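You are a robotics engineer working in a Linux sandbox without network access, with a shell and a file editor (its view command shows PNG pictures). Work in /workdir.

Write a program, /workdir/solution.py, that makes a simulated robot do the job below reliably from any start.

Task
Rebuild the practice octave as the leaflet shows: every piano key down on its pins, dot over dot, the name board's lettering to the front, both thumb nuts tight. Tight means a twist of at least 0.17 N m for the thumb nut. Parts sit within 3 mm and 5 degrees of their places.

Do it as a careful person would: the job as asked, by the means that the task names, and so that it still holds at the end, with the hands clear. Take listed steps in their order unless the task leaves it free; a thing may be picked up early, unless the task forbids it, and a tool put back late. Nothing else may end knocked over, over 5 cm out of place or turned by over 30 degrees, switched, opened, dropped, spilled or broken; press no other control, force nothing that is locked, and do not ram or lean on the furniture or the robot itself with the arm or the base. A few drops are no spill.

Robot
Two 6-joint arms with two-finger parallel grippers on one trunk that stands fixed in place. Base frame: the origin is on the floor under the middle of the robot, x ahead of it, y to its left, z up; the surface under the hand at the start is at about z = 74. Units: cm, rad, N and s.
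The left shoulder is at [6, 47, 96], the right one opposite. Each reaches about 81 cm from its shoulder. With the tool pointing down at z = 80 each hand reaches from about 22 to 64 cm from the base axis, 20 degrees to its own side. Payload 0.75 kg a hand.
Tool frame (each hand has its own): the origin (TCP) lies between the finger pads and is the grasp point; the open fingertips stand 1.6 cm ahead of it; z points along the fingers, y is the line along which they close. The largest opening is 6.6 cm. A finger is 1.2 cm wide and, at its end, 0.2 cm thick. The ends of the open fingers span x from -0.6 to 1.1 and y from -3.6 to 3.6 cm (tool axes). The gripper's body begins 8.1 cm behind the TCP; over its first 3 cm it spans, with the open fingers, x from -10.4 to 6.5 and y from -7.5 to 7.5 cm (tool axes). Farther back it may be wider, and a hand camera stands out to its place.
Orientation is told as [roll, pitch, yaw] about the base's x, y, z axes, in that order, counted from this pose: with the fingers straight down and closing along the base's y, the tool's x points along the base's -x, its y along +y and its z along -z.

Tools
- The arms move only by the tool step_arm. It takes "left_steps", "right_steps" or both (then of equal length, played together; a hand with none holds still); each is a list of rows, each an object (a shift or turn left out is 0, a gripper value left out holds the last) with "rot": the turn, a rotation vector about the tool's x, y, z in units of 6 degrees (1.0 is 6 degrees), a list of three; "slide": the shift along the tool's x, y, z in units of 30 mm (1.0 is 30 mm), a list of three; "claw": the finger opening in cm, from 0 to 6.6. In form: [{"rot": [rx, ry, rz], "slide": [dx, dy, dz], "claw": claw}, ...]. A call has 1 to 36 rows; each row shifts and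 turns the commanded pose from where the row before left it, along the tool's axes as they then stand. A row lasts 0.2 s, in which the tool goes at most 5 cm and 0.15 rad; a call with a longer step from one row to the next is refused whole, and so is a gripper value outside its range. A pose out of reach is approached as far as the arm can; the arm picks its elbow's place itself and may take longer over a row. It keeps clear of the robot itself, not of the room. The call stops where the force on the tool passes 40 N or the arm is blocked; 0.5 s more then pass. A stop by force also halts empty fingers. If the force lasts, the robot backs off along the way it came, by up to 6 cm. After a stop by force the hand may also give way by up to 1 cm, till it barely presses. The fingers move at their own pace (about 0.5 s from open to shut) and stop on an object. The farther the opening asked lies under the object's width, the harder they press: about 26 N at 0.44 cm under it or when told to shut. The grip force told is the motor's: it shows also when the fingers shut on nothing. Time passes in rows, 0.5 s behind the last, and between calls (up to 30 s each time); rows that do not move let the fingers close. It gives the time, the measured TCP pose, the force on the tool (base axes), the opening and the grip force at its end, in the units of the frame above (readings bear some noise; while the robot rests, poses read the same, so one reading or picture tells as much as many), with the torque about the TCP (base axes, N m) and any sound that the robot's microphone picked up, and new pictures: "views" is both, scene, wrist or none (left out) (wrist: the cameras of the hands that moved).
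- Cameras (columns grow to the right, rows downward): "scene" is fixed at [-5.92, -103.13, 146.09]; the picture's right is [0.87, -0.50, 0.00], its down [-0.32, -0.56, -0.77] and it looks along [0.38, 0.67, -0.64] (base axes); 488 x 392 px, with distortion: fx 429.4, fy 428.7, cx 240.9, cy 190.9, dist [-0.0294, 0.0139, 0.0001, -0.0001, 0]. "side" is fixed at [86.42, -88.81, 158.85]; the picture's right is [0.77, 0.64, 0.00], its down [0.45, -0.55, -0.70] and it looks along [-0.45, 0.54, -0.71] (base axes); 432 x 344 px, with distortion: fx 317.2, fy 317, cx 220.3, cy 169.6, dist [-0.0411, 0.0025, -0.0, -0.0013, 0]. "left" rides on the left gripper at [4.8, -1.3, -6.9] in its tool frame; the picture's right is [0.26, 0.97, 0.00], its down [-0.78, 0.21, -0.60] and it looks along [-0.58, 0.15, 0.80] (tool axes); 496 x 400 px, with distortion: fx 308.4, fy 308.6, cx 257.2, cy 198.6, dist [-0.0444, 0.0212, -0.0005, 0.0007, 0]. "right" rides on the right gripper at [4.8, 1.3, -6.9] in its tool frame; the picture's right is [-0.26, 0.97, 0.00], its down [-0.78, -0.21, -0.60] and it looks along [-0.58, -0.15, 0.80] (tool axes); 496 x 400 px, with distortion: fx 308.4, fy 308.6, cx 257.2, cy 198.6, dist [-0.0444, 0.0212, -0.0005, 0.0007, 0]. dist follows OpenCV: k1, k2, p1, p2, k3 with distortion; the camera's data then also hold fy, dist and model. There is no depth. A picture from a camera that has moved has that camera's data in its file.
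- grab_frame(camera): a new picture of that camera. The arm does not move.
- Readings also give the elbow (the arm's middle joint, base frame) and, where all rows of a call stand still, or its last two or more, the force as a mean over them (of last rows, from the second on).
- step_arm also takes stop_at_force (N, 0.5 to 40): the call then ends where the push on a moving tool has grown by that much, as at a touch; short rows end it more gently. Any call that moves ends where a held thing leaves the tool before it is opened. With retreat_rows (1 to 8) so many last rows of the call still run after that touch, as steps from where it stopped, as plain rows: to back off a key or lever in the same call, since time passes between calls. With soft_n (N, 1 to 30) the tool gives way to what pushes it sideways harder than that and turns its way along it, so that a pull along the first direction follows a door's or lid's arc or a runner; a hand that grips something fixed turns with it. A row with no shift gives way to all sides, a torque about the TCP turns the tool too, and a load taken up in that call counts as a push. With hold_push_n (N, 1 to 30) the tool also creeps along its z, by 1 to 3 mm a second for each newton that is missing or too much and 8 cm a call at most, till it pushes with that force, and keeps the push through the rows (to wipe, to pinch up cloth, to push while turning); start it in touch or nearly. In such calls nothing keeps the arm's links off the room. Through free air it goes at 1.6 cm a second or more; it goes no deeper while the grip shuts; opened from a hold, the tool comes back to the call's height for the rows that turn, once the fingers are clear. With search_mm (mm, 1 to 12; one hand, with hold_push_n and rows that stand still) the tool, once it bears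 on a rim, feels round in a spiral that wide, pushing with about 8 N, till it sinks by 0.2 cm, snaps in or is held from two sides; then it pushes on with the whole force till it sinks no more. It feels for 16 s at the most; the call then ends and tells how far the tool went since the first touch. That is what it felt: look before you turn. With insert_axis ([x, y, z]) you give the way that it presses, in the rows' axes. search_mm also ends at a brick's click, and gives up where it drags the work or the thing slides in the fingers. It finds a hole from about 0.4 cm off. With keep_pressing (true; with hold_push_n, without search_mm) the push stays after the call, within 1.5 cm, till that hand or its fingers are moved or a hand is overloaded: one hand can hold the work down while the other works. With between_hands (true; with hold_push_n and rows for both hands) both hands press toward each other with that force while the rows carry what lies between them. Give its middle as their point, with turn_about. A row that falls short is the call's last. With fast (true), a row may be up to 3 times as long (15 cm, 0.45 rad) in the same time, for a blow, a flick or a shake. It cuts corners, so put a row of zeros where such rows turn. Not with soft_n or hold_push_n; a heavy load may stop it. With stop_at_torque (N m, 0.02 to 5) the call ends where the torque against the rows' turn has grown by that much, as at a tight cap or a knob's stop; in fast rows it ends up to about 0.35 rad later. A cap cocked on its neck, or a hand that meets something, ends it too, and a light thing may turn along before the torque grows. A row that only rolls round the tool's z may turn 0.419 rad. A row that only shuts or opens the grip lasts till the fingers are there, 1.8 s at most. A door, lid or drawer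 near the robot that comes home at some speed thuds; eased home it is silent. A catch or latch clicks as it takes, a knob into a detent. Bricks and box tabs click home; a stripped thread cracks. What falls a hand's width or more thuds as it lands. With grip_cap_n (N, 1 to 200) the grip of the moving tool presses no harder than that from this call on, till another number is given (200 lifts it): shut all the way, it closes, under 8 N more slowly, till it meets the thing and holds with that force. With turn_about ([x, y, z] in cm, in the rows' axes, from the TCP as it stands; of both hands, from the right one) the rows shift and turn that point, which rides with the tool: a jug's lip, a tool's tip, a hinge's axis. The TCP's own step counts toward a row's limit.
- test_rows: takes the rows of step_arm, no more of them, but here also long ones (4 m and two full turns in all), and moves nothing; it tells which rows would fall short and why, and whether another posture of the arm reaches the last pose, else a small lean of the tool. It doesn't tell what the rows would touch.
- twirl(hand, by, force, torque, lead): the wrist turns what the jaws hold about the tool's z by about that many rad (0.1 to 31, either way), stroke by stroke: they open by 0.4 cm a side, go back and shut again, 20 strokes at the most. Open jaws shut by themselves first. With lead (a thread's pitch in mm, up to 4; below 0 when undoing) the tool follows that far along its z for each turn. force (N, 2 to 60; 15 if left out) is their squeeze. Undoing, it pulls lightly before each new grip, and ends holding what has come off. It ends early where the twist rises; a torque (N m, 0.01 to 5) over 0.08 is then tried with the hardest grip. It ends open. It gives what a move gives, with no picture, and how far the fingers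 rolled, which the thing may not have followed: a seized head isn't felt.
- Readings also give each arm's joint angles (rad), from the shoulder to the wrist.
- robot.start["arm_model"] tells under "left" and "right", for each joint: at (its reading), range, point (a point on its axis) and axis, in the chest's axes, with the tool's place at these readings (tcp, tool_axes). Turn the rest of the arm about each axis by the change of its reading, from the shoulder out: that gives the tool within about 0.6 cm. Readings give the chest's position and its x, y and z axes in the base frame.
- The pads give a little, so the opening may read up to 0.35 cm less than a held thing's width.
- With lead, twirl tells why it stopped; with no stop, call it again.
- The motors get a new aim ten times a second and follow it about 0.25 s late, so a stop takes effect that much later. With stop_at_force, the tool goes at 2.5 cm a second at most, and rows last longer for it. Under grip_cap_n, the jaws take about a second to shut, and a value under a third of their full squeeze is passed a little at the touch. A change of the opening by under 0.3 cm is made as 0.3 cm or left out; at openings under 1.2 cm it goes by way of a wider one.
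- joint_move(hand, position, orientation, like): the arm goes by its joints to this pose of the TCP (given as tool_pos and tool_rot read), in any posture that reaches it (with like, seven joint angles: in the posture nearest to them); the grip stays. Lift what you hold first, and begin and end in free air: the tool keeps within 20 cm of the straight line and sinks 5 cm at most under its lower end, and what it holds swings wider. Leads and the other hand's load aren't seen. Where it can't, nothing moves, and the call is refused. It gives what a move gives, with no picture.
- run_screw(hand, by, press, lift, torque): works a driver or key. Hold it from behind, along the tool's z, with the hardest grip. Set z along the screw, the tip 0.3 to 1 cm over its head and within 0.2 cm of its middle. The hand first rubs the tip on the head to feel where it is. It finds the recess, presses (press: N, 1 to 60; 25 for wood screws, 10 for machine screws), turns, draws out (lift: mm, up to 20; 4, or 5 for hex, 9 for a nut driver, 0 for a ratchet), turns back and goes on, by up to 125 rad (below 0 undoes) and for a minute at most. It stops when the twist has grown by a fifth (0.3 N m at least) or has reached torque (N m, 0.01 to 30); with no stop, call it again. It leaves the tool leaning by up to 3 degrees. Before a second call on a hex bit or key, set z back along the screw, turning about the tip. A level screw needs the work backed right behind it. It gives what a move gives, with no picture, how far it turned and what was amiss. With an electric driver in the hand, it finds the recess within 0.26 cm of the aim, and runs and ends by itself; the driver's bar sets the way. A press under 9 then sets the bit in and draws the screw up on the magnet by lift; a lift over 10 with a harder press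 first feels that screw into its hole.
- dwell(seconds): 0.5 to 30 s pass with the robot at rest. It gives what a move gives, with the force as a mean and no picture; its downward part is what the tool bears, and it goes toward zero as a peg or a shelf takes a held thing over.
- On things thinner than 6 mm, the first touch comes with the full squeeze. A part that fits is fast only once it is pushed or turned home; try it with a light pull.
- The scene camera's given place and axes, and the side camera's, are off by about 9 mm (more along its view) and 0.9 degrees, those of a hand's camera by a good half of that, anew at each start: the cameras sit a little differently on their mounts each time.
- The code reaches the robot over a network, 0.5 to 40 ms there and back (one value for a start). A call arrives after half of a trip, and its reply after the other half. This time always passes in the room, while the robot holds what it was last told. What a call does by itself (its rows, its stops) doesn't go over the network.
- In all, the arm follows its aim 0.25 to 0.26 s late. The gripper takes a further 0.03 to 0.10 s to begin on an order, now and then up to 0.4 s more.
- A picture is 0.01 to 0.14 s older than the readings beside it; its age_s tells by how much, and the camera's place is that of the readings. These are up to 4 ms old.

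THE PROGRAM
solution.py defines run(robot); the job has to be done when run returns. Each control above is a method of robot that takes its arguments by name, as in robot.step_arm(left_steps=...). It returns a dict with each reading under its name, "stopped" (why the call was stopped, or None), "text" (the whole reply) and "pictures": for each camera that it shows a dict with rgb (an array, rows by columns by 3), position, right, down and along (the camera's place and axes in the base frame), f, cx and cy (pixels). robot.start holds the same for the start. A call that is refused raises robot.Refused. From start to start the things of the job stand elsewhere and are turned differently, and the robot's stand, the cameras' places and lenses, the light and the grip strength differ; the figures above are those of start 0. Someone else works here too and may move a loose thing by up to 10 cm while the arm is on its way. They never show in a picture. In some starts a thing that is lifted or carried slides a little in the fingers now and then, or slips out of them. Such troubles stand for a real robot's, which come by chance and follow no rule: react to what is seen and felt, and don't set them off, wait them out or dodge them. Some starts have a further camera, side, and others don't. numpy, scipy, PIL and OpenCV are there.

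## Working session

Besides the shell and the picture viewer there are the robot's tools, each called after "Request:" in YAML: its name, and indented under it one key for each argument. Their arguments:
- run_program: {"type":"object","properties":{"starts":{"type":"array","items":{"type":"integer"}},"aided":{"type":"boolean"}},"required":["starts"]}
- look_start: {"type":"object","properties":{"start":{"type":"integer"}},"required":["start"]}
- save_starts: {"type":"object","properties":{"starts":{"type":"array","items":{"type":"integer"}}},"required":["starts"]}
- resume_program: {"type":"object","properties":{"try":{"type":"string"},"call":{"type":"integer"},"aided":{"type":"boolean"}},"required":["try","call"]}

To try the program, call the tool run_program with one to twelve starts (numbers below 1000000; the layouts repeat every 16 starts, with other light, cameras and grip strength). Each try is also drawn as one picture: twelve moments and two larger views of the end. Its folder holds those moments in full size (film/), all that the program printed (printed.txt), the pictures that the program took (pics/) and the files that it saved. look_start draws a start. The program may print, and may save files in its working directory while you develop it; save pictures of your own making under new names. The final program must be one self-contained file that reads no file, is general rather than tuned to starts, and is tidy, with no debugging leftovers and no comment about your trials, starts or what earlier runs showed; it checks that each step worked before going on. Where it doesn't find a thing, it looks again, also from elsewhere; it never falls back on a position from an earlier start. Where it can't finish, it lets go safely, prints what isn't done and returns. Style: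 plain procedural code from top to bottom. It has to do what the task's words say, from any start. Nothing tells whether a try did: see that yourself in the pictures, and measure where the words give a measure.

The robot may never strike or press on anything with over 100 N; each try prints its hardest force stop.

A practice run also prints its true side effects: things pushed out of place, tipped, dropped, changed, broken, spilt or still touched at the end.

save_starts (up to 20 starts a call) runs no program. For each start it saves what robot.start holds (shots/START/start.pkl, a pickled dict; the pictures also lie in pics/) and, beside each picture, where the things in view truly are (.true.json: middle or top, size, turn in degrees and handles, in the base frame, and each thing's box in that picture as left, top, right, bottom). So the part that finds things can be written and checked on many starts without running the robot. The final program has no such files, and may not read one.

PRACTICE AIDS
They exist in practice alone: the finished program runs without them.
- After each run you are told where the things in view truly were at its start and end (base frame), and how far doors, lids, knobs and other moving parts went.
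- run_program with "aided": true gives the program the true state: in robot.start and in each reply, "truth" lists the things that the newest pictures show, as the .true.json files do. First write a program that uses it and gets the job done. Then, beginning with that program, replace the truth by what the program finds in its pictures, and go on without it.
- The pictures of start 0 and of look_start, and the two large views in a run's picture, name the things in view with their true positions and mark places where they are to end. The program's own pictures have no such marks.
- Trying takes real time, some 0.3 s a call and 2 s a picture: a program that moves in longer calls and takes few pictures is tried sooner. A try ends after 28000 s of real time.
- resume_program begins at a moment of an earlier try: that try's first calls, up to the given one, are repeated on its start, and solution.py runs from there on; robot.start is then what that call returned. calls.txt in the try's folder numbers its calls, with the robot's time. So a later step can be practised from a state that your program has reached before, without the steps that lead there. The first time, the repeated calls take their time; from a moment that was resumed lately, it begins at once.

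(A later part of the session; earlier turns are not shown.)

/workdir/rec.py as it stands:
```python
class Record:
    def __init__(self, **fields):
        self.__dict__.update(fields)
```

```bash
cd /workdir; cat src/h_room.py src/i_start.py
```

```text
# ---------------------------------------------------------------- room for the hands

LEAFLET_LEAN = 0.25


def lattice(first, second, counts):
    """Points that fill the solid between two rectangles, each given as (xs, ys, z)."""
    u, v, w = (share.ravel() for share in np.meshgrid(*(np.linspace(0, 1, count) for count in counts)))
    ends = [np.c_[xs[0] + u * (xs[1] - xs[0]), ys[0] + v * (ys[1] - ys[0]), np.full(len(u), z)] for xs, ys, z in (first, second)]
    return ends[0] + w[:, None] * (ends[1] - ends[0])


def block(xs, ys, zs, counts):
    return lattice((xs, ys, zs[0]), (xs, ys, zs[1]), counts)


FINGER_POINTS = np.vstack([lattice(((-0.2, 0.8), (0, 0.16), 1.63), ((-1.35, 1.43), (0.32, 1.6), -1.55), (5, 2, 8)),
                           lattice(((-1.5, 1.5), (0.36, 1.8), -2.0), ((-2.5, 2.1), (0.6, 3.0), -4.4), (5, 3, 4)),
                           block((-3.2, 3.25), (0.55, 3.1), (-5.2, -7.5), (5, 2, 2))])
BODY_POINTS = np.vstack([block((-2.5, 2.5), (-7.5, 7.5), (-8, -11), (3, 9, 2)), block((-10.4, -4), (-2.2, 2.2), (-8, -12), (4, 3, 2)),
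                         block((3, 6.5), (-2.6, 2.6), (-6, -9), (3, 3, 2)), block((-3, 3), (-3, 3), (-13, -22), (2, 2, 4))])
HAND_BALLS = np.array([(0, 0, -0.5, 2.5), (0, 3.5, -5, 3.5), (0, -3.5, -5, 3.5), (0, 5, -9.5, 3.2), (0, -5, -9.5, 3.2),
                       (-7.5, 0, -10, 3.6), (4, 0, -7.5, 3.2), (0, 0, -11, 4.5), (0, 0, -16, 4.5)])


def hand_points(opening):
    finger = FINGER_POINTS + Y * opening / 2
    return np.vstack([finger, finger * [1, -1, 1], BODY_POINTS])


def part_points(part):
    low, high = part.form.low, part.form.high
    return block((low[0], high[0]), (low[1], high[1]), (0, high[2]), (int(high[0] - low[0]) + 1, 2, 2))


def clearance(bench, points, ignored=()):
    """About how far the points are from the nearest thing; below zero inside one."""
    least = 3.0
    for thing in bench.things:
        if thing.pose is not None and thing not in ignored:
            own = apply(inverse(thing.pose), points)
            own = own[((own > thing.form.low - least) & (own < thing.form.high + least)).all(1)]
            if len(own):
                corners = thing.form.corners
                close = ((corners.max(1) > own.min(0) - least) & (corners.min(1) < own.max(0) + least)).all(1)
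                planes = thing.form.planes[close]
                least = (planes[..., :3] @ own.T + planes[..., 3:]).max(1).min(initial=least)
    rows = (points[:, 0] - LEAFLET_LEAN * (points[:, 2] - TABLE) - MAP_XS[0]) / CELL
    columns = (points[:, 1] - MAP_YS[0]) / CELL
    cells = np.clip(np.c_[rows, columns].astype(int), 0, np.array(bench.backdrop.shape) - 1)
    return min(least, bench.backdrop[cells[:, 0], cells[:, 1]].min() - 0.5)


def find_backdrop(shots):
    """Distance of each map cell from the large things that stand behind the parts, such as the leaflet."""
    hidden = (make_maps(shots, [(TABLE, "table")])[0] < 0.45) & (MAP_XS > 57)[:, None]
    large = cv2.morphologyEx(hidden.astype(np.uint8), cv2.MORPH_OPEN, np.ones((35, 35)))
    return cv2.distanceTransform(1 - large, cv2.DIST_L2, 5) * CELL


def arm_balls(arm, a):
    """Middles and radii of balls that together hold the arm when its tool has the pose a."""
    q = joints_for(arm, a)[0]
    elbow = arm.shoulder + UPPER_ARM * turn(Z * q[0]) @ turn(Y * (q[1] + ELBOW_LEAN)) @ Z
    forearm = np.linspace(elbow, apply(a, -Z * HAND), 7)
    return np.vstack([apply(a, HAND_BALLS[:, :3]), forearm]), np.r_[HAND_BALLS[:, 3], [4.5] * 7]


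def arm_gap(bench, arm, a):
    """How near the arm comes to the other one when its tool has the pose a."""
    other = other_arm(bench, arm)
    fixed, radii = arm_balls(other, other.pose)
    return (np.linalg.norm(arm_balls(arm, a)[0][:, None] - fixed, axis=2) - radii - radii[:, None]).min()


def room_at(bench, arm, poses, opening):
    """The room that the hand and what it holds have in each of these poses."""
    points = hand_points(opening)
    if arm.held:
        points = np.vstack([points, apply(arm.held.grip, part_points(arm.held))])
    return np.array([min(arm_gap(bench, arm, a) - 1.5, clearance(bench, apply(a, points), [arm.held])) for a in poses])


def drawn_in(arm, a, spare=0.4):
    """The pose, moved toward the shoulder as far as the reach requires."""
    wrist = wrists(arm, a[None])[0]
    level = np.sqrt(max((REACH - spare) ** 2 - wrist[2] ** 2, 1))
    return shifted(a, -wrist * [1, 1, 0] * max(1 - level / norm(wrist[:2]), 0))


def ways_to(arm, target):
    """Lists of stations from where the hand is to the target, the low and short ones first."""
    hub = arm.shoulder + [28, -arm.sign * 18, 0]
    for aside in (0 * X, 3 * X, -3 * X, 3 * Y, -3 * Y):
        start = drawn_in(arm, shifted(arm.pose, aside), 0.1)
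        for height, by_hub in ((0, False), (84, False), (87, False), (90, False), (94, False), (92, True), (100, True)):
            ends = [drawn_in(arm, shifted(a, Z * max(height - a[2, 3], 0))) for a in (start, target)]
            middle = route(arm, ends)
            middle = pose((*hub[:2], height), middle[len(middle) // 2][:3, :3])
            stations = ((start, aside.any()), (ends[0], height > start[2, 3]), (middle, by_hub), (ends[1], height > target[2, 3]))
            yield [a for a, needed in stations if needed] + [target]


def travel(bench, arm, target, claw=None):
    """Takes the hand to a pose above the work, on the lowest way that leaves it room, and a load more room."""
    arm.trim = np.eye(4)
    read_arms(bench, bench.reply)
    ends, best = np.array([arm.pose, target]), (-np.inf, -np.inf, None)
    opening = arm.opening if claw is None else max(claw, arm.opening)
    at_ends = room_at(bench, arm, ends, opening)
    for number, stations in enumerate(ways_to(arm, target)):
        if best[1] >= 0 or (number == 7 and best[0] >= 0):
            break
        path = route(arm, [arm.pose, *stations], 0.5)
        if spare_reach(arm, path).min() > -0.6:
            room, away = room_at(bench, arm, path, opening), np.linalg.norm(path[:, None, :2, 3] - ends[:, :2, 3], axis=2)
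            wanted = np.minimum((at_ends - 0.1 * np.abs(at_ends) - 0.1 + 0.25 * away).min(1), 2.5 if arm.held else 1.2)
            lack = min((room - np.minimum(wanted, 0.3)).min(), 0)
            best = max(best, (lack, (room - wanted).min(), stations), key=lambda item: item[:2])
    if best[0] < 0:
        raise Setback("there is no free way for the hand")
    if not move(bench, arm, *best[2], claw=claw):
        raise Setback("the hand met something on its way")


def make_way(bench, arm):
    """Parks the other arm at its own side."""
    other = other_arm(bench, arm)
    rest = hand_pose((30, other.sign * 52, 99), -other.sign * 0.2)
    if norm(other.pose[:3, 3] - rest[:3, 3]) > 12:
        travel(bench, other, rest)


def snap(bench, arm):
    play(bench, arm, [{}], views="wrist")
    return take_shot(bench, arm)


def trim_by(bench, shot):
    """Corrects the arm's pose by what was learnt from its newest shot."""
    shot.arm.trim = camera_pose(shot) @ inverse(camera_pose(shot) @ inverse(twist(shot.slack)))
    read_arms(bench, bench.reply)
    bench.shot = shot


def look(bench, arm, spreads):
    """Takes a picture and fits the camera and the things named in spreads to it."""
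    shot = snap(bench, arm)
    matches = refine([shot], bench.things, spreads, MEDIUM)
    trim_by(bench, shot)
    return matches


def viewpoint(bench, arm, point, yaw, distance=22.0, slant=0.35):
    """A tool pose within reach from which the camera sees the point: as near as may be to this heading and slant."""
    sight = arm.mount[:3, :3] @ np.array([0, -0.17, 1]) / np.hypot(0.17, 1)
    choices = []
    for turned, tilt, farther in itertools.product((0, 0.4, -0.4, 0.8, -0.8, 1.3, -1.3), (0, 0.2, 0.4, 0.6), (0, 5, 10, 16)):
        a = hand_pose((0, 0, 0), yaw + turned, 0.45 - slant - tilt)
        a[:3, 3] = point - a[:3, :3] @ (arm.mount[:3, 3] + sight * (distance + farther))
        choices.append((abs(turned) + 2 * tilt + farther / 12, a))
    for cost, a in sorted(choices, key=lambda choice: choice[0]):
        if spare_reach(arm, a)[0] > 0.5 and a[2, 3] > 82 and room_at(bench, arm, [a], 6.6)[0] > 2:
            return a
    return None


def view(bench, arm, point, yaw, **wishes):
    """A list with one shot of the point, or with none where it cannot be seen."""
    a = viewpoint(bench, arm, point, yaw, **wishes)
    if a is None:
        return []
    make_way(bench, arm)
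    travel(bench, arm, a, claw=None if arm.held else 6.6)
    return [snap(bench, arm)]


def heading(arm, point):
    return np.arctan2(point[1] - arm.shoulder[1], point[0] - arm.shoulder[0])


def nearest_arm(bench, point):
    return min(bench.arms, key=lambda arm: norm(point - arm.shoulder))


# ---------------------------------------------------------------- getting to know the bench

FIRST_VIEWS = {  # x, y, z, yaw and pitch of the tool
    "right": ((28, -60, 100, 0.26, 0.25), (48, -60, 99, 0.26, 0.15), (50, -42, 99, 0.26, 0.1), (28, -42, 100, 0.26, 0.25),
              (26, -26, 100, 0.26, 0.25), (46, -24, 98, 0.26, 0.05), (27, -9, 100, 0.26, 0.25)),
    "left": ((28, 37, 100, -0.26, 0.25), (49, 34, 99, -0.26, 0.15), (46, 14, 98, -0.26, 0.05), (28, 21, 100, -0.26, 0.25),
             (27, 5, 100, -0.26, 0.25)),
}


def set_up(robot):
    bench = Record(robot=robot, arms=[make_arm(robot.start, side) for side in ("right", "left")], parts=make_parts(),
                   frame=make_part("frame", "fixed", frame_solids()), platform=make_platform(),
                   backdrop=np.full((len(MAP_XS), len(MAP_YS)), 99.0), doubt=None, least_match=0.15)
    bench.things = [bench.frame, bench.platform, *bench.parts]
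    read_arms(bench, robot.start)
    return bench


def sweep(bench, arm, aside=0.0):
    """Shots of the arm's half of the table."""
    make_way(bench, arm)
    shots = []
    for x, y, z, yaw, pitch in FIRST_VIEWS[arm.side]:
        travel(bench, arm, drawn_in(arm, hand_pose((x, y + aside, z), yaw - aside / 20, pitch)), claw=6.6)
        shots.append(snap(bench, arm))
    return shots


def calibrate(bench):
    """Looks over the table with both hands, finds the frame and learns the errors of the joints and cameras."""
    shots, seen, area = [], [], ((14, 45), (-40, 12))
    for arm in bench.arms:
        own = sweep(bench, arm)
        arm.mount = twist(np.median([mount_in(shot) for shot in own], axis=0))
        arm.table_hue = commonest_hue(own)
        shots += own
        if not seen:
            bench.frame.pose = find_frame(bench, arm, own[-3:], area)
        frame = seen[0] if seen else bench.frame.pose
        if frame is None:
            raise Setback("the frame is not in sight")
        area, middle = [(value - 7, value + 7) for value in frame[:2, 3]], apply(frame, (12, 0, BOARD))
        close = own[-1:]
        for turned, slant in ((0, 0.5), (-1.0, 0.3), (1.2, 0.2)):
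            close += view(bench, arm, middle, heading(arm, middle) + turned, distance=27, slant=slant)
        shots += close[1:]
        seen.append(find_frame(bench, arm, close, area))
        if seen[-1] is None:
            raise Setback("the frame is not in sight")
    join_arms(bench, seen)
    refine(shots, [bench.frame, bench.platform], {bench.frame: lying(bench.frame.pose, 10, 0.3)}, MEDIUM, bench.arms)
    return shots


def upright(part):
    return [pose(Z * TABLE)]


def loose_parts(bench):
    return [part for part in bench.parts if part.pose is not None and part.base is None and part.holder is None]


def survey(bench):
    """Finds the frame and the parts; of parts that are alike, the leftmost is meant for the leftmost place."""
    shots = calibrate(bench)
    locate(bench, shots, WORKTOP, upright)
    spreads = {thing: lying(thing.pose, 1, 0.1) for thing in [bench.frame, *loose_parts(bench)]}
    refine(shots, bench.things, spreads, FINE, bench.arms)
    bench.backdrop, bench.home = find_backdrop(shots), bench.frame.pose
    for part in bench.parts:
        if part.pose is None:
            seek(bench, part)
    for kind in ("black", "cheek", "nut"):
        alike = [part for part in bench.parts if part.kind == kind]
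        for part, a in zip(alike, sorted((part.pose for part in alike), key=lambda a: -a[1, 3])):
            part.pose = a


def place_frame(bench, a):
    bench.frame.pose = a
    for part in bench.parts:
        if part.base:
            part.pose = a @ part.place


def check_frame(bench, match):
    if match.count > 200 and match.overall < bench.least_match:
        bench.doubt = match.overall
        raise Setback("the frame does not look as it should")


def seek_frame(bench):
    """Finds the frame anew, with what is on it, near where it was."""
    frame, before = bench.frame, bench.frame.pose
    middle = apply(before, (12, 0, BOARD))
    solids = frame.solids + [Record(points=apply(part.place, item.points), paint=item.paint, traced=False)
                             for part in bench.parts if part.base for item in part.solids]
    pattern, area = stencil(shape(solids), pose(Z * TABLE)), [(value - 15, value + 15) for value in before[:2, 3]]
    arms = sorted((arm for arm in bench.arms if not arm.held), key=lambda arm: norm(middle - arm.shoulder))
    for arm, distance in itertools.product(arms, (28, 38)):
        shots = [shot for turned in (0, -0.8, 0.8) for shot in view(bench, arm, middle, heading(arm, middle) + turned, distance)]
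        tried = []
        for score, a in [(0, before), *search(shots, [pattern], area, yaw_of(before) + np.arange(-0.6, 0.61, 0.04), 1)[0]]:
            place_frame(bench, a)
            match = refine([Record(**vars(shot)) for shot in shots], bench.things, {frame: lying(a, 1, 0.05)}, WIDE)[frame]
            tried.append((min(match.overall, 1.3 * match.share), frame.pose))
        score, a = max(tried, key=lambda item: item[0])
        note("frame sought", [s for s, a in tried], gap(before, a))
        place_frame(bench, a if score > 0.25 else before)
        if score > 0.25:
            unmoved = bench.doubt and norm(gap(before, a) * [1, 1, 1, 20, 20, 20]) < 0.4
            bench.least_match, bench.doubt = 0.7 * bench.doubt if unmoved else 0.15, None
            return take_stock(bench, shots, [(value - 30, value + 30) for value in middle[:2]])
    raise Setback("the frame is not in sight")


def views_round(bench, a, length):
    """Shots of the place where a thing of this half length was in the pose a, and of what lies round it."""
    shots, middle = [], np.r_[a[:2, 3], TABLE + 1]
    arm = nearest_arm(bench, middle)
    for ahead, aside in ((0, 0), (-1, 0), (0, 1), (1, 0), (0, -1)):
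        shift = turn(Z * yaw_of(a)) @ (ahead * max(length, 7), aside * 8, 0)
        yaw = np.arctan2(shift[1], shift[0]) if ahead else heading(arm, middle)
        shots += view(bench, arm, middle + shift, yaw, distance=25, slant=0.45)
    return shots


def take_stock(bench, shots, area):
    """Forgets the loose parts that are no longer where they were, and seeks all that are missing."""
    matches = refine(shots, bench.things, {part: lying(part.pose, 0.3, 0.02) for part in loose_parts(bench)}, MEDIUM)
    for part in loose_parts(bench):
        if matches[part].count > 60 and not matches[part].good:
            note("absent", part.name, matches[part].overall, matches[part].share, matches[part].count)
            lose(part)
    if any(part.pose is None for part in bench.parts):
        locate(bench, shots, area, upright)


def seek(bench, part):
    """Looks for a part round where it was last seen, and then over the whole table."""
    if part.last_seen is not None:
        area = [(value - 20, value + 20) for value in part.last_seen[:2, 3]]
        take_stock(bench, views_round(bench, part.last_seen, part.form.high[0]), area)
    for aside in (5, -5):
        if part.pose is None:
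            take_stock(bench, [shot for arm in bench.arms for shot in sweep(bench, arm, aside)], WORKTOP)
    if part.pose is None:
        raise Setback(f"the {part.name} is not in sight")
    note("found", part.name, untwist(part.pose), None if part.last_seen is None else gap(part.last_seen, part.pose))
```

```bash
cd /workdir; cat src/j_hold.py
```

```text
# ---------------------------------------------------------------- taking, carrying and setting down

TIP = 1.63  # of the fingers, ahead of the TCP
IN_HAND = np.array([0.25, 0.04, 0.15, 0.006, 0.025, 0.006])
NUT_IN_HAND = np.array([0.2, 0.04, 0.15, 0.003, 0.003, 0.001])


def make_hold(part, side, along, yaw, pitch, roll):
    """tool is the tool's pose in the part's frame; at yaw 0 the hand's camera is on the side of the part's front.

    The hand comes from the part's top, turned by so many quarters about its length as side tells.
    """
    top = 1.8 if part.kind in KEYS else part.form.high[2]
    width, height = (top, part.width) if side % 2 else (part.width, top)
    lowest = 0.3 + (width / 2 + 0.45) * abs(np.sin(roll))
    level = max(height - part.depth - 1.5 * abs(roll), lowest) + 0.4 * abs(np.sin(pitch))
    middle = pose((along, part.tail, top / 2), turn(X * side * np.pi / 2) @ turn(Z * yaw))
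    tool = middle @ hand_pose((0, 0, level - height / 2), 0, pitch, roll) @ pose((-0.3 * (part.kind != "nut"), 0, -TIP))
    suits = along in part.grips and not (side or roll or (part.kind in KEYS and yaw))
    suits = suits and abs(pitch) <= (0 if part.kind == "nut" else 0.45)
    return Record(tool=tool, middle=middle, width=width, depth=height - level, pitch=pitch, roll=roll, suits=suits,
                  cost=0.15 * abs(along - part.grips[0]) + 2 * abs(pitch) + 8 * abs(roll))


@functools.lru_cache
def holds(part, side=0):
    """The ways to hold a part, the best first; some suit its fitting too."""
    yaws = np.arange(12) * np.pi / 6 if part.kind == "nut" else (0, np.pi)
    pitches = (0, -0.1, 0.15, -0.2, 0.3, -0.3, -0.45, 0.45, -0.6, -0.75, -0.9)
    rolls = (0,) if part.kind == "nut" else (0, 0.15, -0.15, 0.3, -0.3, 0.45, -0.45, 0.6, -0.6, 0.7, -0.7)
    found = (make_hold(part, side, *way) for way in itertools.product(part.grips + part.spare_grips, yaws, pitches, rolls))
    return sorted((hold for hold in found if hold.depth > 0.35 + hold.width / 2 * abs(np.sin(hold.roll))), key=lambda hold: hold.cost)


def has_room(bench, arm, part, a, hold, play_room, rise, spare=0.15):
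    """Whether the hand can come down on the part in the pose a and go up again; fitted keys give way to a finger."""
    tool = a @ hold.tool
    if spare_reach(arm, [tool, shifted(tool, Z * rise)]).min() < spare:
        return False
    points = apply(tool, hand_points(hold.width + play_room))
    body = points[-len(BODY_POINTS):]
    if body[:, 2].min() < TABLE + 1.2 or points[:, 2].min() < TABLE + 0.1:
        return False
    soft = [key for key in bench.parts if key.kind in KEYS and key.base and part.kind == "strip"]
    return (clearance(bench, points, [part, *soft]) > 0.1 and clearance(bench, body, [part]) > 0.9
            and clearance(bench, points - tool[:3, 2] * 2.5, [part]) > 0.1)


def strain(arm, tool):
    """The cost of a pose for which the arm is nearly stretched out, since it is unsteady there."""
    return 0.6 * max(1.5 - spare_reach(arm, tool)[0], 0)


def fitting_ways(bench, part, spare=0.15):
    """The arms and holds with which the part can be put in its place; place is on the frame."""
    places = [part.place @ flat_pose(0, 0, 0, yaw) for yaw in (0, np.pi)[:1 + (part.kind in ("strip", "rail"))]]
    lowest = Z * (part.drop + 0.35 * (part.kind == "strip"))
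    for hold, arm, place in itertools.product([hold for hold in holds(part) if hold.suits], bench.arms, places):
        a = shifted(bench.frame.pose @ place, lowest)
        if has_room(bench, arm, part, a, hold, 0.4, part.entry, spare):
            cost = hold.cost + abs(hold.pitch) + 2 * strain(arm, a @ hold.tool)
            yield Record(arm=arm, hold=hold, cost=cost, place=place, relay=None)


def free_spots(bench, part):
    """Poses on the table and on the shelf where the part could be set down, and what each costs."""
    taken_cells = np.ones((len(MAP_XS), len(MAP_YS)), np.uint8)
    for thing in bench.things:
        if thing.pose is not None and thing is not part and thing.holder is None:
            cells = (footprint(thing.form, thing.pose)[:, 0] - (MAP_XS[0], MAP_YS[0])) / CELL
            cv2.fillConvexPoly(taken_cells, cells[:, ::-1].astype(np.int32), 0)
    room = np.minimum(cv2.distanceTransform(taken_cells, cv2.DIST_L2, 5) * CELL, bench.backdrop)
    yaws = np.arange(12) * np.pi / 6
    spots = np.array([flat_pose(x, y, TABLE, yaw) for x in range(24, 54, 3) for y in range(-60, 42, 3) for yaw in yaws])
    spine = spots[:, None, :2, 3] + spots[:, None, :2, 0] * np.linspace(part.form.low[0], part.form.high[0], 11)[:, None]
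    cells = ((spine - (MAP_XS[0], MAP_YS[0])) / CELL).astype(int)
    least = room[cells[..., 0], cells[..., 1]].min(1)
    shelf = [flat_pose(SHELF_EDGE - 5 - abs(np.cos(yaw)) * part.form.high[0], 0, SHELF, yaw) for yaw in yaws[[2, 3, 4, 8, 9, 10]]]
    shelf_cost = 0.3 if part.kind in KEYS else 4.0
    return np.vstack([spots[least > 3.5], shelf]), np.r_[1.2 / least[least > 3.5].clip(0, 8), [shelf_cost] * len(shelf)]


def relay_plan(bench, part, picks, fits):
    """The cheapest way to set the part down so that it can be taken anew for its fitting."""
    spots, costs = free_spots(bench, part)
    distances = [np.linalg.norm(spots[:, :2, 3] - a[:2, 3], axis=1) for a in (part.pose, bench.frame.pose @ part.place)]
    costs = costs + 0.005 * sum(distances) + 0.05 * (1 - spots[:, :2, 0] @ part.pose[:2, 0])
    reached = {way: spare_reach(way.arm, shifted(spots @ way.hold.tool, Z * 3)) > 1.5 for way in picks + fits}
    options = [(pick.cost + fit.cost + costs[n], n, pick, fit) for pick in picks for fit in fits
               for n in np.flatnonzero(reached[pick] & reached[fit])]
    tested = {}
    for cost, n, pick, fit in sorted(options, key=lambda option: option[0]):
        for way in (pick, fit):
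            if (way, n) not in tested:
                tested[way, n] = has_room(bench, way.arm, part, spots[n], way.hold, 1.2, 3)
        if tested[pick, n] and tested[fit, n]:
            return Record(arm=pick.arm, hold=pick.hold, cost=cost + 1.0, place=None, relay=spots[n])
    return None


def make_plan(bench, part, relay_only=False):
    """The cheapest arm and hold to take the part with, and where to bring it: to its place or first to a relay."""
    fits = sorted(fitting_ways(bench, part), key=lambda way: way.cost)
    for play_room in (0.9, 0.45) if fits else ():
        plans = [Record(**{**vars(fit), "cost": fit.cost + strain(fit.arm, part.pose @ fit.hold.tool)}) for fit in fits[:40]
                 if not relay_only and has_room(bench, fit.arm, part, part.pose, fit.hold, play_room, 1)]
        if not any(plan.cost < 1.3 for plan in plans):
            picks = []
            for arm, hold in itertools.product(bench.arms, holds(part)):
                if (sum(pick.arm is arm and pick.hold.pitch == hold.pitch for pick in picks) < 2
                        and has_room(bench, arm, part, part.pose, hold, play_room, 1)):
                    picks.append(Record(arm=arm, hold=hold, cost=hold.cost + strain(arm, part.pose @ hold.tool)))
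            plans += filter(None, [relay_plan(bench, part, picks, fits[:10])])
        if plans:
            return min(plans, key=lambda plan: plan.cost)
    return None


def neighbours(bench, part):
    """Spreads for the loose parts round a part."""
    return {thing: lying(thing.pose, 0.15, 0.01) for thing in near(bench, part, 12) if thing in loose_parts(bench)}


def sight(bench, arm, part):
    """Makes sure that a loose part lies where it is thought to."""
    before = part.pose
    match = look(bench, arm, {**neighbours(bench, part), part: lying(part.pose, 0.4, 0.03)})[part]
    note("sight", part.name, arm.side, match.overall, match.share, match.count, gap(before, part.pose), bench.shot.slack)
    if not match.good:
        part.pose = before
        lose(part)
        raise Setback(f"the {part.name} is not where it was")


def close_on(bench, arm, part, hold, opening):
    """Goes down on the part from just above it and shuts the fingers."""
    tool = part.pose @ hold.tool
    arrive(bench, arm, tool, 0.16, pace=0.3)
    set_fingers(bench, arm, 0)
    note("gripped", arm.opening, gap(tool, arm.pose))
    if not hold.width - 0.45 < arm.opening < hold.width + 0.3 + abs(hold.roll):
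        set_fingers(bench, arm, opening)
        raise Setback(f"the grip missed the {part.name}")


def take(bench, arm, part, hold):
    """Looks at the part from close by, grips it and lifts it a little."""
    make_way(bench, arm)
    travel(bench, arm, drawn_in(arm, part.pose @ hold.tool @ pose(-Z * 7)), claw=6.6)
    sight(bench, arm, part)
    extras = [extra for extra in (2.4 * bool(hold.roll), 1.6, 1.2) if has_room(bench, arm, part, part.pose, hold, extra + 0.4, 0)]
    opening = hold.width + max([0.8, *extras])
    arrive(bench, arm, drawn_in(arm, part.pose @ hold.tool @ pose(-Z * (hold.depth + 0.9 + 2 * abs(hold.roll))), 0.1), 0.2, claw=opening)
    sight(bench, arm, part)
    close_on(bench, arm, part, hold, opening)
    grip = inverse(arm.pose) @ part.pose
    arm.held, part.holder, part.grip = part, arm, squared(grip, hold, 1.0)
    part.base, part.done, part.match = None, False, 0.0
    lift(bench, arm)
    guesses = [squared(grip, hold, share) for share in (0.5, 0.0) if hold.roll]
    inspect(bench, arm, guesses + [slid(part.grip, 0, pitch) for pitch in (0.13, -0.13, 0.26, -0.26)])


def lift(bench, arm):
    """Raises what the hand has gripped; what lies under the shelf's edge is first drawn out along its length."""
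    part, steps = arm.held, [Z * 1.5, Z * 5]
    under = SHELF_EDGE + 1.2 - footprint(part.form, part.pose)[:, 0, 0].min()
    if under > 0 and part.pose[2, 3] < SHELF - 1:
        along = part.pose[:3, 0] * [1, 1, 0]
        out = under * (along / along[0] if abs(along[0]) > 0.6 else X)
        rise = Z * np.clip(SHELF_UNDERSIDE - 0.8 - top_of(part), 0.1, 0.7)
        steps = [rise, rise + out, Z * 5 + out]
    move(bench, arm, *(drawn_in(arm, shifted(arm.pose, step), 0.1 + step[2] / 16) for step in steps), pace=0.5)


def slid(grip, along, pitch):
    """The pose of a part in the hand after it has slid and turned between the pads."""
    return pose((along, 0, 1), turn(Y * pitch)) @ pose(-Z) @ grip


def squared(grip, hold, share):
    """The pose of a part in the hand once the pads have turned its sides flat against them, or by a share of that."""
    across = (grip @ hold.middle)[:3, 1]
    axis = np.cross(across, Y * np.sign(across[1]))
    grip = pose(Z * TIP, turn(share * axis * np.arcsin(norm(axis)) / max(norm(axis), 1e-9))) @ pose(-Z * TIP) @ grip
    return shifted(grip, -Y * share * (grip @ hold.middle)[1, 3])


def inspect(bench, arm, guesses=()):
    """Measures how the part lies in the hand, starting from how it lay, from these guesses and, if need be, from others."""
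    part, shot, tried = arm.held, snap(bench, arm), []
    before, spreads = part.grip, {part: NUT_IN_HAND if part.kind == "nut" else IN_HAND}
    others = [slid(before, along, pitch) for along in (0, 0.8, -0.8, 1.6, -1.6) for pitch in (0, 0.15, -0.15, 0.3, -0.3)]
    for group in ([before, *guesses], others[1:]):
        for part.grip in group:
            matches = refine([shot], bench.things, spreads, MEDIUM)
            score = matches[part].overall * (1 if matches[part].good else 0.6)
            tried.append((score * (0.9 if tried else 1), part.grip, shot.slack, matches))
        if max(item[0] for item in tried) > max(0.22, 0.68 * part.match):
            break
    part.match, part.grip, shot.slack, matches = max(tried, key=lambda item: item[0])
    trim_by(bench, shot)
    if part.grip is not tried[0][1] or len(tried) > 9: note("GUESSES", len(tried), tried[0][0], part.match)
    note("inspect", matches[part].overall, matches[part].share, matches[part].count, matches[bench.frame].overall, matches[bench.frame].count, untwist(inverse(before) @ part.grip), bench.shot.slack)
    return matches


def let_go(bench, arm, extra):
    part = arm.held
    arm.held = part.holder = None
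    set_fingers(bench, arm, arm.opening + extra)


def set_down(bench, arm, spot):
    part = arm.held
    travel(bench, arm, shifted(spot, Z * 3) @ inverse(part.grip))
    inspect(bench, arm)
    arrive(bench, arm, shifted(spot, Z * 0.7) @ inverse(part.grip), 0.2)
    move(bench, arm, spot @ inverse(part.grip), pace=0.2, free=False)
    note("set down", gap(spot, part.pose), bearing(bench, arm))
    let_go(bench, arm, 1.2)
    part.pose = flat_pose(*part.pose[:2, 3], spot[2, 3], yaw_of(part.pose))
    move(bench, arm, drawn_in(arm, arm.pose @ pose(-Z * 5)), pace=0.6)


def put_aside(bench, arm):
    """Sets what the hand holds down on the nearest free spot."""
    part, hold = arm.held, Record(tool=inverse(arm.held.grip), width=arm.opening)
    spots, costs = free_spots(bench, part)
    costs += 0.01 * np.linalg.norm(spots[:, :2, 3] - part.pose[:2, 3], axis=1) + 0.1 * (1 - spots[:, :2, 0] @ part.pose[:2, 0])
    spot = next((spot for spot in spots[np.argsort(costs)] if has_room(bench, arm, part, spot, hold, 1.2, 3)), None)
    if spot is None:
        raise Setback(f"there is no room for the {part.name}")
    set_down(bench, arm, spot)


def draw_near(bench, part):
    """Hooks the open fingers behind a flat part that lies too far off, and draws it toward the robot."""
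    arm, middle = nearest_arm(bench, part.pose[:3, 3]), apply(part.pose, (part.form.low + part.form.high) / 2)
    yaw = yaw_of(part.pose) + np.pi / 2
    yaw += np.pi * (np.cos(yaw - heading(arm, middle)) < 0)
    away = turn(Z * yaw) @ X
    for lean in np.arange(0.1, 0.9, 0.1):
        hook = hand_pose(np.r_[middle[:2], TABLE + 0.6] + away * (1.9 + 1.8 * lean), yaw, -lean) @ pose((-0.3, 0, -TIP))
        if spare_reach(arm, [hook, shifted(hook, Z * 2.5)]).min() > 0.3:
            break
    moving = np.vstack([apply(part.pose, part_points(part)), apply(hook, hand_points(6.6))])
    pull = next((pull for pull in range(1, 13) if clearance(bench, moving - away * (pull + 1.8), [part]) < 0.6), 13)
    note("draw near", part.name, arm.side, lean, pull, spare_reach(arm, hook), clearance(bench, apply(hook, hand_points(6.6))))
    if top_of(part) > TABLE + 1.6 or pull < 2 or spare_reach(arm, hook)[0] < 0 or clearance(bench, apply(hook, hand_points(6.6)), [part]) < 0.2:
        raise Setback(f"the hands cannot get at the {part.name}")
    make_way(bench, arm)
    travel(bench, arm, drawn_in(arm, shifted(hook, Z * 5 - away * 3)), claw=6.6)
    sight(bench, arm, part)
    arrive(bench, arm, shifted(hook, Z * 2.5), 0.3)
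    arrive(bench, arm, hook, 0.2, pace=0.3)
    end = shifted(hook, -away * (pull + 0.8))
    move(bench, arm, end, pace=0.2, free=False)
    move(bench, arm, drawn_in(arm, shifted(end, away * 0.7), 0.1), drawn_in(arm, shifted(end, Z * 4 + away * 0.7)), pace=0.4)
    part.pose = shifted(part.pose, -away * pull)
    lose(part)


def in_the_way(bench, shift):
    """The loose parts that the frame would come too near if it were shifted."""
    outline = footprint(bench.frame.form, shifted(bench.frame.pose, shift), 1.2)
    return [part for part in loose_parts(bench) if cv2.intersectConvexConvex(outline, footprint(part.form, part.pose))[0] > 0]


def within_reach(bench, shift, spare):
    """Whether the hands could get at all open places, with so much reach to spare, if the frame were shifted about so."""
    before = bench.frame.pose
    for error in (-0.4, 0.4) if shift.any() else (0,):
        place_frame(bench, shifted(before, shift + X * error))
        reached = all(next(fitting_ways(bench, part, spare), None) for part in reversed(bench.parts) if not part.base)
        place_frame(bench, before)
        if not reached:
            return False
    return True


def frame_shift(bench):
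    """The least shift of the frame with which the hands can get at its places well; it stays near where it stood."""
    back = (bench.home - bench.frame.pose)[:3, 3] * [1, 1, 0]
    shifts = [back + (x, y, 0) for x in np.arange(-3.5, 3.6, 0.5) for y in np.arange(-3, 3.1) if np.hypot(x, y) < 3.7]
    shifts = sorted((shift for shift in shifts if norm(shift) > 0.8), key=lambda shift: norm(shift) + len(in_the_way(bench, shift)))
    for spare in (2.2, 1.5, 0.9, 0.5):
        if within_reach(bench, np.zeros(3), max(spare - 0.8, 0.3)):
            break
        for shift in shifts:
            if within_reach(bench, shift, spare):
                return shift
    return np.zeros(3)


def clear_way(bench, shift):
    """Lays the parts elsewhere that the frame would run into."""
    before = bench.frame.pose
    for part in in_the_way(bench, shift):
        place_frame(bench, shifted(before, shift))
        plan = make_plan(bench, part, True)
        place_frame(bench, before)
        if plan:
            take(bench, plan.arm, part, plan.hold)
            set_down(bench, plan.arm, plan.relay)


def shift_frame(bench, shift):
    """Takes the frame by the rail in its middle and draws it along the table."""
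    handle = make_part("frame", "handle", bar_solids(8, 0.9, KEY_BED - BOARD, "board"))
    handle.pose = bench.frame.pose @ flat_pose(BALANCE_X, 0, BOARD, np.pi / 2)
    ways = ((arm, hold) for hold in holds(handle) for arm in bench.arms if not hold.roll
            and has_room(bench, arm, handle, handle.pose, hold, 1.5, 3, 1.5)
            and spare_reach(arm, shifted(handle.pose, shift) @ hold.tool)[0] > 1.5)
    arm, hold = next(ways, (None, None))
    note("frame shift", shift, arm and arm.side, arm and hold.pitch)
    if arm is None:
        raise Setback("the hands cannot get at the frame")
    make_way(bench, arm)
    travel(bench, arm, drawn_in(arm, handle.pose @ hold.tool @ pose(-Z * 4)), claw=2.4)
    check_frame(bench, look(bench, arm, {})[bench.frame])
    arrive(bench, arm, handle.pose @ hold.tool @ pose(-Z * 1.5), 0.2)
    close_on(bench, arm, handle, hold, 2.4)
    gripped = arm.pose
    move(bench, arm, shifted(gripped, shift), pace=0.1, free=False)
    short = (shift - (arm.pose - gripped)[:3, 3]) * [1, 1, 0]
    if 0.2 < norm(short) < 1.5:
        move(bench, arm, shifted(gripped, shift + short), pace=0.1, free=False)
    note("dragged", short, gap(gripped, arm.pose), bench.reply[arm.side + "_contact_force"])
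    place_frame(bench, shifted(bench.frame.pose, (arm.pose - gripped)[:3, 3] * [1, 1, 0]))
    move(bench, arm, arm.pose, free=False)
    set_fingers(bench, arm, 2.4)
    move(bench, arm, drawn_in(arm, arm.pose @ pose(-Z * 5)), pace=0.6)
    seek_frame(bench)
```

```bash
cd /workdir; cat src/k_fit.py main.py shim.py
```

```text
# ---------------------------------------------------------------- fitting the parts

LENGTHWISE = np.array([0.5, 0.03, 0.1, 0.004, 0.02, 0.006])
ON_PINS = np.array([0.1, 0.1, 0.5, 0.02, 0.04, 0.01])
ON_STUD = np.array([0.03, 0.03, 0.4, 0.01, 0.01, 1e-3])
PROBES = ((0, 0), (0, 0), (0.1, 0), (-0.1, 0), (0, 0.12), (0, -0.12), (0.2, 0), (-0.2, 0))
THREAD_PITCH, THREAD_START = 0.1, 0.63
STROKE, TIGHT = 2.3, 0.32  # rad each way; N m as read, the wrist's friction included


def sidestep(bench, part):
    """A shift that keeps the part off its neighbours till it is down by its pins."""
    y = part.place[1, 3]
    shifts = {"cheek": (-0.8, 0.05 * y, 0), "strip": (-0.8, 0, 0), "white": (0, -0.04 * y, 0), "wide": (0, -0.04 * y, 0)}
    return bench.frame.pose[:3, :3] @ shifts.get(part.kind, (0, 0, 0))


def call_helper(bench, arm, part):
    """Brings the free hand's camera to where it sees an end of the long part that the arm holds over its place."""
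    helper = other_arm(bench, arm)
    point = apply(bench.frame.pose, part.place[:3, 3] + (0, helper.sign * 8, part.entry))
    a = viewpoint(bench, helper, point, -helper.sign * 0.5, distance=20, slant=0.7)
    if a is None:
        return None
    travel(bench, helper, a, claw=6.6)
    return helper


def measure(bench, arm, hold, helper=None):
    """Measures the held part against the frame, and makes sure that neither has shifted much."""
    part = arm.held
    check_frame(bench, inspect(bench, arm)[bench.frame])
    if helper:
        before = part.pose
        matches = look(bench, helper, {part: LENGTHWISE})
        note("helper", matches[part].overall, matches[part].share, matches[part].count, matches[bench.frame].overall, matches[bench.frame].count, untwist(inverse(before) @ part.pose), bench.shot.slack)
    slip = untwist(part.grip @ hold.tool)
    if norm(slip[3:]) > 0.12 or norm(slip[:3]) > 2 or (hold.tool[2, 3] - inverse(part.grip)[2, 3]) < 0.3 - hold.depth:
        note("slip", slip)
        raise Setback(f"the {part.name} has slid in the hand")


def fit(bench, arm, hold, place):
    """Threads the part that the arm holds onto its pins or into its slots."""
    def over(height, aside=0):
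        return shifted(bench.frame.pose @ place, Z * height + aside) @ inverse(part.grip)

    part = arm.held
    aside, allowed = sidestep(bench, part), {"strip": 0.6, "nut": 0.2}.get(part.kind, 0.45)
    travel(bench, arm, drawn_in(arm, over(part.clear + 0.4, aside)))
    helper = call_helper(bench, arm, part) if part.kind in ("strip", "name", "rail") else None
    measure(bench, arm, hold, helper)
    if part.clear > part.entry + 1:
        arrive(bench, arm, drawn_in(arm, over(part.clear, aside)), 0.25)
        arrive(bench, arm, drawn_in(arm, over(part.entry + 0.1, aside), 0.1), 0.25, pace=0.5)
        measure(bench, arm, hold)
    for probe in PROBES:
        aside = np.r_[probe, 0]
        arrive(bench, arm, over(part.entry, aside), 0.12, pace=0.5)
        measure(bench, arm, hold, helper)
        if max(np.abs(gap(over(part.entry, aside) @ part.grip, part.pose)) * [1, 1, 0.4, 12, 12, 12]) > 0.1:
            arrive(bench, arm, over(part.entry, aside), 0.1)
        note("hover", gap(bench.frame.pose @ place, part.pose), bearing(bench, arm))
        for height in (*[part.entry - 1] * (part.entry - 1 > part.drop), part.drop, part.drop - 0.2):
            above = gap(bench.frame.pose @ place, part.pose)[2] - part.drop
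            if bearing(bench, arm) < TOUCH and above > allowed / 2:
                move(bench, arm, over(height, aside), pace=0.12, free=False)
                note("down", gap(bench.frame.pose @ place, part.pose), bench.reply[arm.side + "_contact_force"])
        measure(bench, arm, hold, helper)
        error = gap(bench.frame.pose @ place, part.pose)
        note("threaded", error, bench.reply[arm.side + "_contact_force"])
        if error[2] < part.drop + allowed and norm(error[:2]) < 0.4 and norm(error[3:5]) < 0.04:
            return
        move(bench, arm, shifted(arm.pose, Z * (part.entry - error[2])), pace=0.3)
    raise Setback(f"the {part.name} does not go in")


def withdraw(bench, arm):
    move(bench, arm, drawn_in(arm, shifted(arm.pose, Z * 6)), pace=0.5)


def nut_grip(bench, arm, nut, height, angle):
    """The tool's pose on a nut that stands so far above its seat, with the wrist's last joint at this angle."""
    a = shifted(bench.frame.pose @ nut.place, Z * height) @ holds(nut)[0].tool
    return a @ twist(np.r_[0, 0, 0, Z * (angle - joints_for(arm, a)[0, 5])])


def stroke(bench, arm, nut, height):
    """Turns the nut in the hand as far as the wrist goes and lets it go; tells whether it came tight."""
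    lead = THREAD_PITCH * STROKE / np.pi
    ended = move(bench, arm, nut_grip(bench, arm, nut, height - lead, STROKE), pace=1.25, free=False, stop_at_torque=0.12)
    note("turned", arm.joints[5], bench.reply[arm.side + "_contact_force"], bench.reply[arm.side + "_moment"])
    twists = []
    while not ended and height < 0.22 and len(twists) < 14 and arm.joints[5] < 2.85 and min(twists[-2:] or [0]) < TIGHT:
        play(bench, arm, rows_to(arm, [arm.aim @ twist(np.r_[0, 0, 0, Z * 0.04])]) + [{}])
        twists.append(bench.reply[arm.side + "_moment"][2])
    if twists: note("tight", twists, arm.opening)
    let_go(bench, arm, 1.4)
    return sum(value > TIGHT - 0.04 for value in twists) > 1


def nut_height(bench, arm, nut, height):
    """With the open fingers round the nut, looks how far it stands above its seat."""
    for angle in (-STROKE, 0, STROKE):
        arrive(bench, arm, nut_grip(bench, arm, nut, height, angle), 0.4, pace=1.25)
        nut.pose = shifted(bench.frame.pose @ nut.place, Z * height)
        matches = look(bench, arm, {nut: ON_STUD})
        error = gap(bench.frame.pose @ nut.place, nut.pose)
        note("nut", error, matches[nut].overall, matches[nut].share, matches[nut].count, matches[bench.frame].overall, bench.shot.slack)
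        check_frame(bench, matches[bench.frame])
        if matches[nut].overall > 0.24 and norm(error[:2]) < 0.25:
            return error[2]
    lose(nut)
    raise Setback("the thumb nut is not on its stud")


def tighten(bench, nut, height):
    """Runs a nut that is on its stud down stroke by stroke, and turns it tight."""
    arm = max(bench.arms, key=lambda arm: spare_reach(arm, nut_grip(bench, arm, nut, 0, 0))[0])
    if norm(arm.pose[:3, 3] - nut.pose[:3, 3]) > 3:
        make_way(bench, arm)
        travel(bench, arm, drawn_in(arm, nut_grip(bench, arm, nut, 4, -STROKE)), claw=nut.width + 1.4)
        check_frame(bench, look(bench, arm, {})[bench.frame])
    for number in range(18):
        height = nut_height(bench, arm, nut, height)
        arrive(bench, arm, nut_grip(bench, arm, nut, height, -STROKE), 0.1, pace=1.25)
        set_fingers(bench, arm, 0)
        arm.held, nut.holder, nut.grip = nut, arm, inverse(arm.pose) @ nut.pose
        if number > 3 and height > THREAD_START + 0.1:
            nut.base = None
            raise Setback("the thumb nut does not take its thread")
        if stroke(bench, arm, nut, height - 0.1 * (height > THREAD_START - 0.05)):
            return withdraw(bench, arm)
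    raise Setback("the thumb nut does not get tight")


def standing(bench, part):
    """Looks at a part's place from aslant; gives how far the part's two ends stand above it, or None where it is not there."""
    frame = bench.frame
    point = apply(frame.pose, part.place[:3, 3] + Z * 1.5 - X * 7 * (part.kind in KEYS))
    for yaw, slant in ((0.0, 0.7), (-0.5, 0.5), (0.5, 0.5)):
        part.pose, part.base = frame.pose @ part.place, frame
        shots = view(bench, nearest_arm(bench, point), point, yaw, distance=19, slant=slant)
        check_frame(bench, refine(shots, bench.things, {frame: lying(frame.pose, 0.3, 0.02)}, MEDIUM)[frame]) if shots else None
        match = refine(shots, bench.things, {part: ON_PINS}, MEDIUM)[part] if shots else None
        if match:
            ends = apply(inverse(frame.pose @ part.place) @ part.pose, [X * part.form.low[0], X * part.form.high[0]])
            note("checked", match.overall, match.share, match.count, gap(frame.pose @ part.place, part.pose), ends[:, 2], untwist(frame.pose), [s.slack for s in shots])
            if match.overall > 0.24 and np.abs(ends[:, 1]).max() < 0.4:
                return ends[:, 2], shots
    return None, []


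def run(robot):
    bench = set_up(robot)
    survey(bench)
    note([a.offsets for a in bench.arms], bench.frame.pose[:2, 3])
    if not RESUME:
        persist(bench, lambda: bring_frame_near(bench), lambda: not frame_shift(bench).any(), 3)
    for part in bench.parts:
        if not persist(bench, lambda: advance(bench, part), lambda: part.done, 7):
            break
    try:
        free_hands(bench)
    except Setback as setback:
        print(setback)
    for a in bench.arms: make_way(bench, a)
    print(sum(p.done for p in bench.parts))


import pickle as _pickle, traceback as _tb, time as _time, os as _os, sys as _sys
_sys.path.insert(0, '/workdir')
from rec import Record
np.set_printoptions(precision=3, suppress=True, linewidth=200)
_notes = open('notes.txt', 'w'); _L = None
def note(*a):
    print(f'[{_L.n} t={_L.t:.0f}]', *[round(float(x), 2) if isinstance(x, (float, np.floating)) else x for x in a], file=_notes, flush=True)
class _Log:
    def __init__(s, robot):
        s.r = robot; s.start = robot.start; s.Refused = robot.Refused; s.log = []; s.tag = ''; s.bench = None; s.n = 0; s.t = 0; s.looks = []; s.out = open('log.pk', 'wb')
        _pickle.dump(robot.start, s.out)
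    def __getattr__(s, name):
        f = getattr(s.r, name)
        def g(**k):
            t = _time.time(); r = f(**k); s.t = r.get('time_s', s.t); s.n += 1
            _pickle.dump(dict(n=s.n, name=name, args=k, r={**r, 'pictures': {}}, tag=s.tag, real=(t, _time.time())), s.out); s.out.flush()
            extra = [l for l in r['text'].split('\n') if not l.startswith(('left_', 'right_', 'chest', 'time_s', 'left joints', 'right joints', 'truth', 'stops so far'))]
            if extra: note('   !', *extra)
            return r
        return g
def _thing(t): return dict(pose=t.pose, grip=getattr(t, 'grip', None), held=t.holder.side if t.holder else None, fitted=t.base is not None, place=t.place)
def _keep(bench, shot, before, spreads):
    d = dict(vars(shot)); d['arm'] = {k: v for k, v in vars(shot.arm).items() if k != 'held'}; d.pop('fingers')
    p = dict(d['picture']); p['rgb'] = cv2.imencode('.jpg', p['rgb'], [cv2.IMWRITE_JPEG_QUALITY, 97, cv2.IMWRITE_JPEG_SAMPLING_FACTOR, cv2.IMWRITE_JPEG_SAMPLING_FACTOR_444])[1]; d['picture'] = p
    with open('looks.pk', 'ab') as f:
        _pickle.dump(dict(n=shot.n, shot=d, before=before, spreads={bench.things.index(t): v for t, v in spreads.items() if t in bench.things},
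                          things=[_thing(t) for t in bench.things], truth=bench.reply.get('truth')), f)
_refine, _snap, _pending = refine, snap, []
def _flush(bench):
    for shot, before in _pending: _keep(bench, shot, before, {})
    _pending.clear()
def snap(bench, arm):
    shot = _snap(bench, arm); shot.n = _L.n
    _pending.append((shot, [(t.pose, getattr(t, 'grip', None)) for t in bench.things]))
    return shot
_play = play
def play(bench, *a, **k):
    _flush(bench); _L.bench = bench
    return _play(bench, *a, **k)
def checkpoint(bench):
    state = dict(n=_L.n, things=[dict(fitted=t.base is not None, **{k: v for k, v in vars(t).items() if k not in ('form', 'holder', 'base', 'holds', 'solids') and k not in KINDS['nut']}) for t in bench.things],
                 arms=[{k: v for k, v in vars(a).items() if k != 'held'} for a in bench.arms], held=[bench.things.index(a.held) if a.held else None for a in bench.arms],
                 backdrop=bench.backdrop.astype(np.float16), home=bench.home)
    _pickle.dump(state, open(f'state_{_L.n}.pkl', 'wb')); note('checkpoint')
if RESUME:
    def set_up(robot):
        state = _pickle.load(open(RESUME, 'rb')); _L.n = state['n']
        bench = Record(robot=robot, arms=[Record(**a, held=None) for a in state['arms']], parts=make_parts(), frame=make_part("frame", "fixed", frame_solids()),
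                       platform=make_platform(), backdrop=state['backdrop'].astype(float), doubt=None, least_match=0.15)
        bench.things = [bench.frame, bench.platform, *bench.parts]
        for t, d in zip(bench.things, state['things']):
            d.pop('place'); t.base = bench.frame if d.pop('fitted') else None
            vars(t).update(d); t.done = d.get('done', t.base is not None)
        bench.home = state.get('home', bench.frame.pose)
        for a, n in zip(bench.arms, state['held']):
            if n is not None: a.held = bench.things[n]; a.held.holder = a
        read_arms(bench, robot.start)
        return bench
    def survey(bench): pass
_run = run
def run(robot):
    global _L
    _L = _Log(robot)
    try: _run(_L)
    except Exception: _tb.print_exc(); note(_tb.format_exc())
    if _pending: _flush(_L.bench)
    note('cpu', _time.process_time())
```

```bash
cd /workdir; ls tmp/src_017; grep -n "^def " tmp/src_017/k_fit.py; sed -n '/^def standing/,$p' tmp/src_017/k_fit.py; cat ed.py; cat nt.sh
```

```text
a_geo.py
b_fing.py
b_parts.py
c_vis.py
d_arm.py
e_fit.py
f_find.py
g_survey.py
h_room.py
i_start.py
j_hold.py
k_fit.py
11:def sidestep(bench, part):
18:def call_helper(bench, arm, part):
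29:def measure(bench, arm, helper):
38:def fit(bench, arm, part, place):
77:def wound(arm, a, angle):
82:def tighten(bench, arm, nut):
109:def turn_tight(bench, arm):
119:def seated(bench, arm, part):
133:def back_off(bench):
140:def install(bench, part):
def sub(path, old, new, count=1):
    s=open(path).read(); assert old in s, (path, old); open(path,'w').write(s.replace(old,new,count))
def between(path, a, b, new):
    s=open(path).read(); i=s.index(a); j=s.index(b,i) if b else len(s); open(path,'w').write(s[:i]+new+s[j:])
# nt.sh RUN START from to [grep pattern]
awk -v a=$3 -v b=$4 '{n=substr($1,2)+0; if (n>=a && n<=b) print}' runs/$(printf %03d $1)_start$2/notes.txt | grep -v "! stops so far[^(]*$" | grep -E "${5:-.}" | sed 's/array(//g; s/  */ /g; s/\[ /[/g; s/ \]/]/g; s/ t=[0-9]*//' | cut -c1-${W:-170}
```

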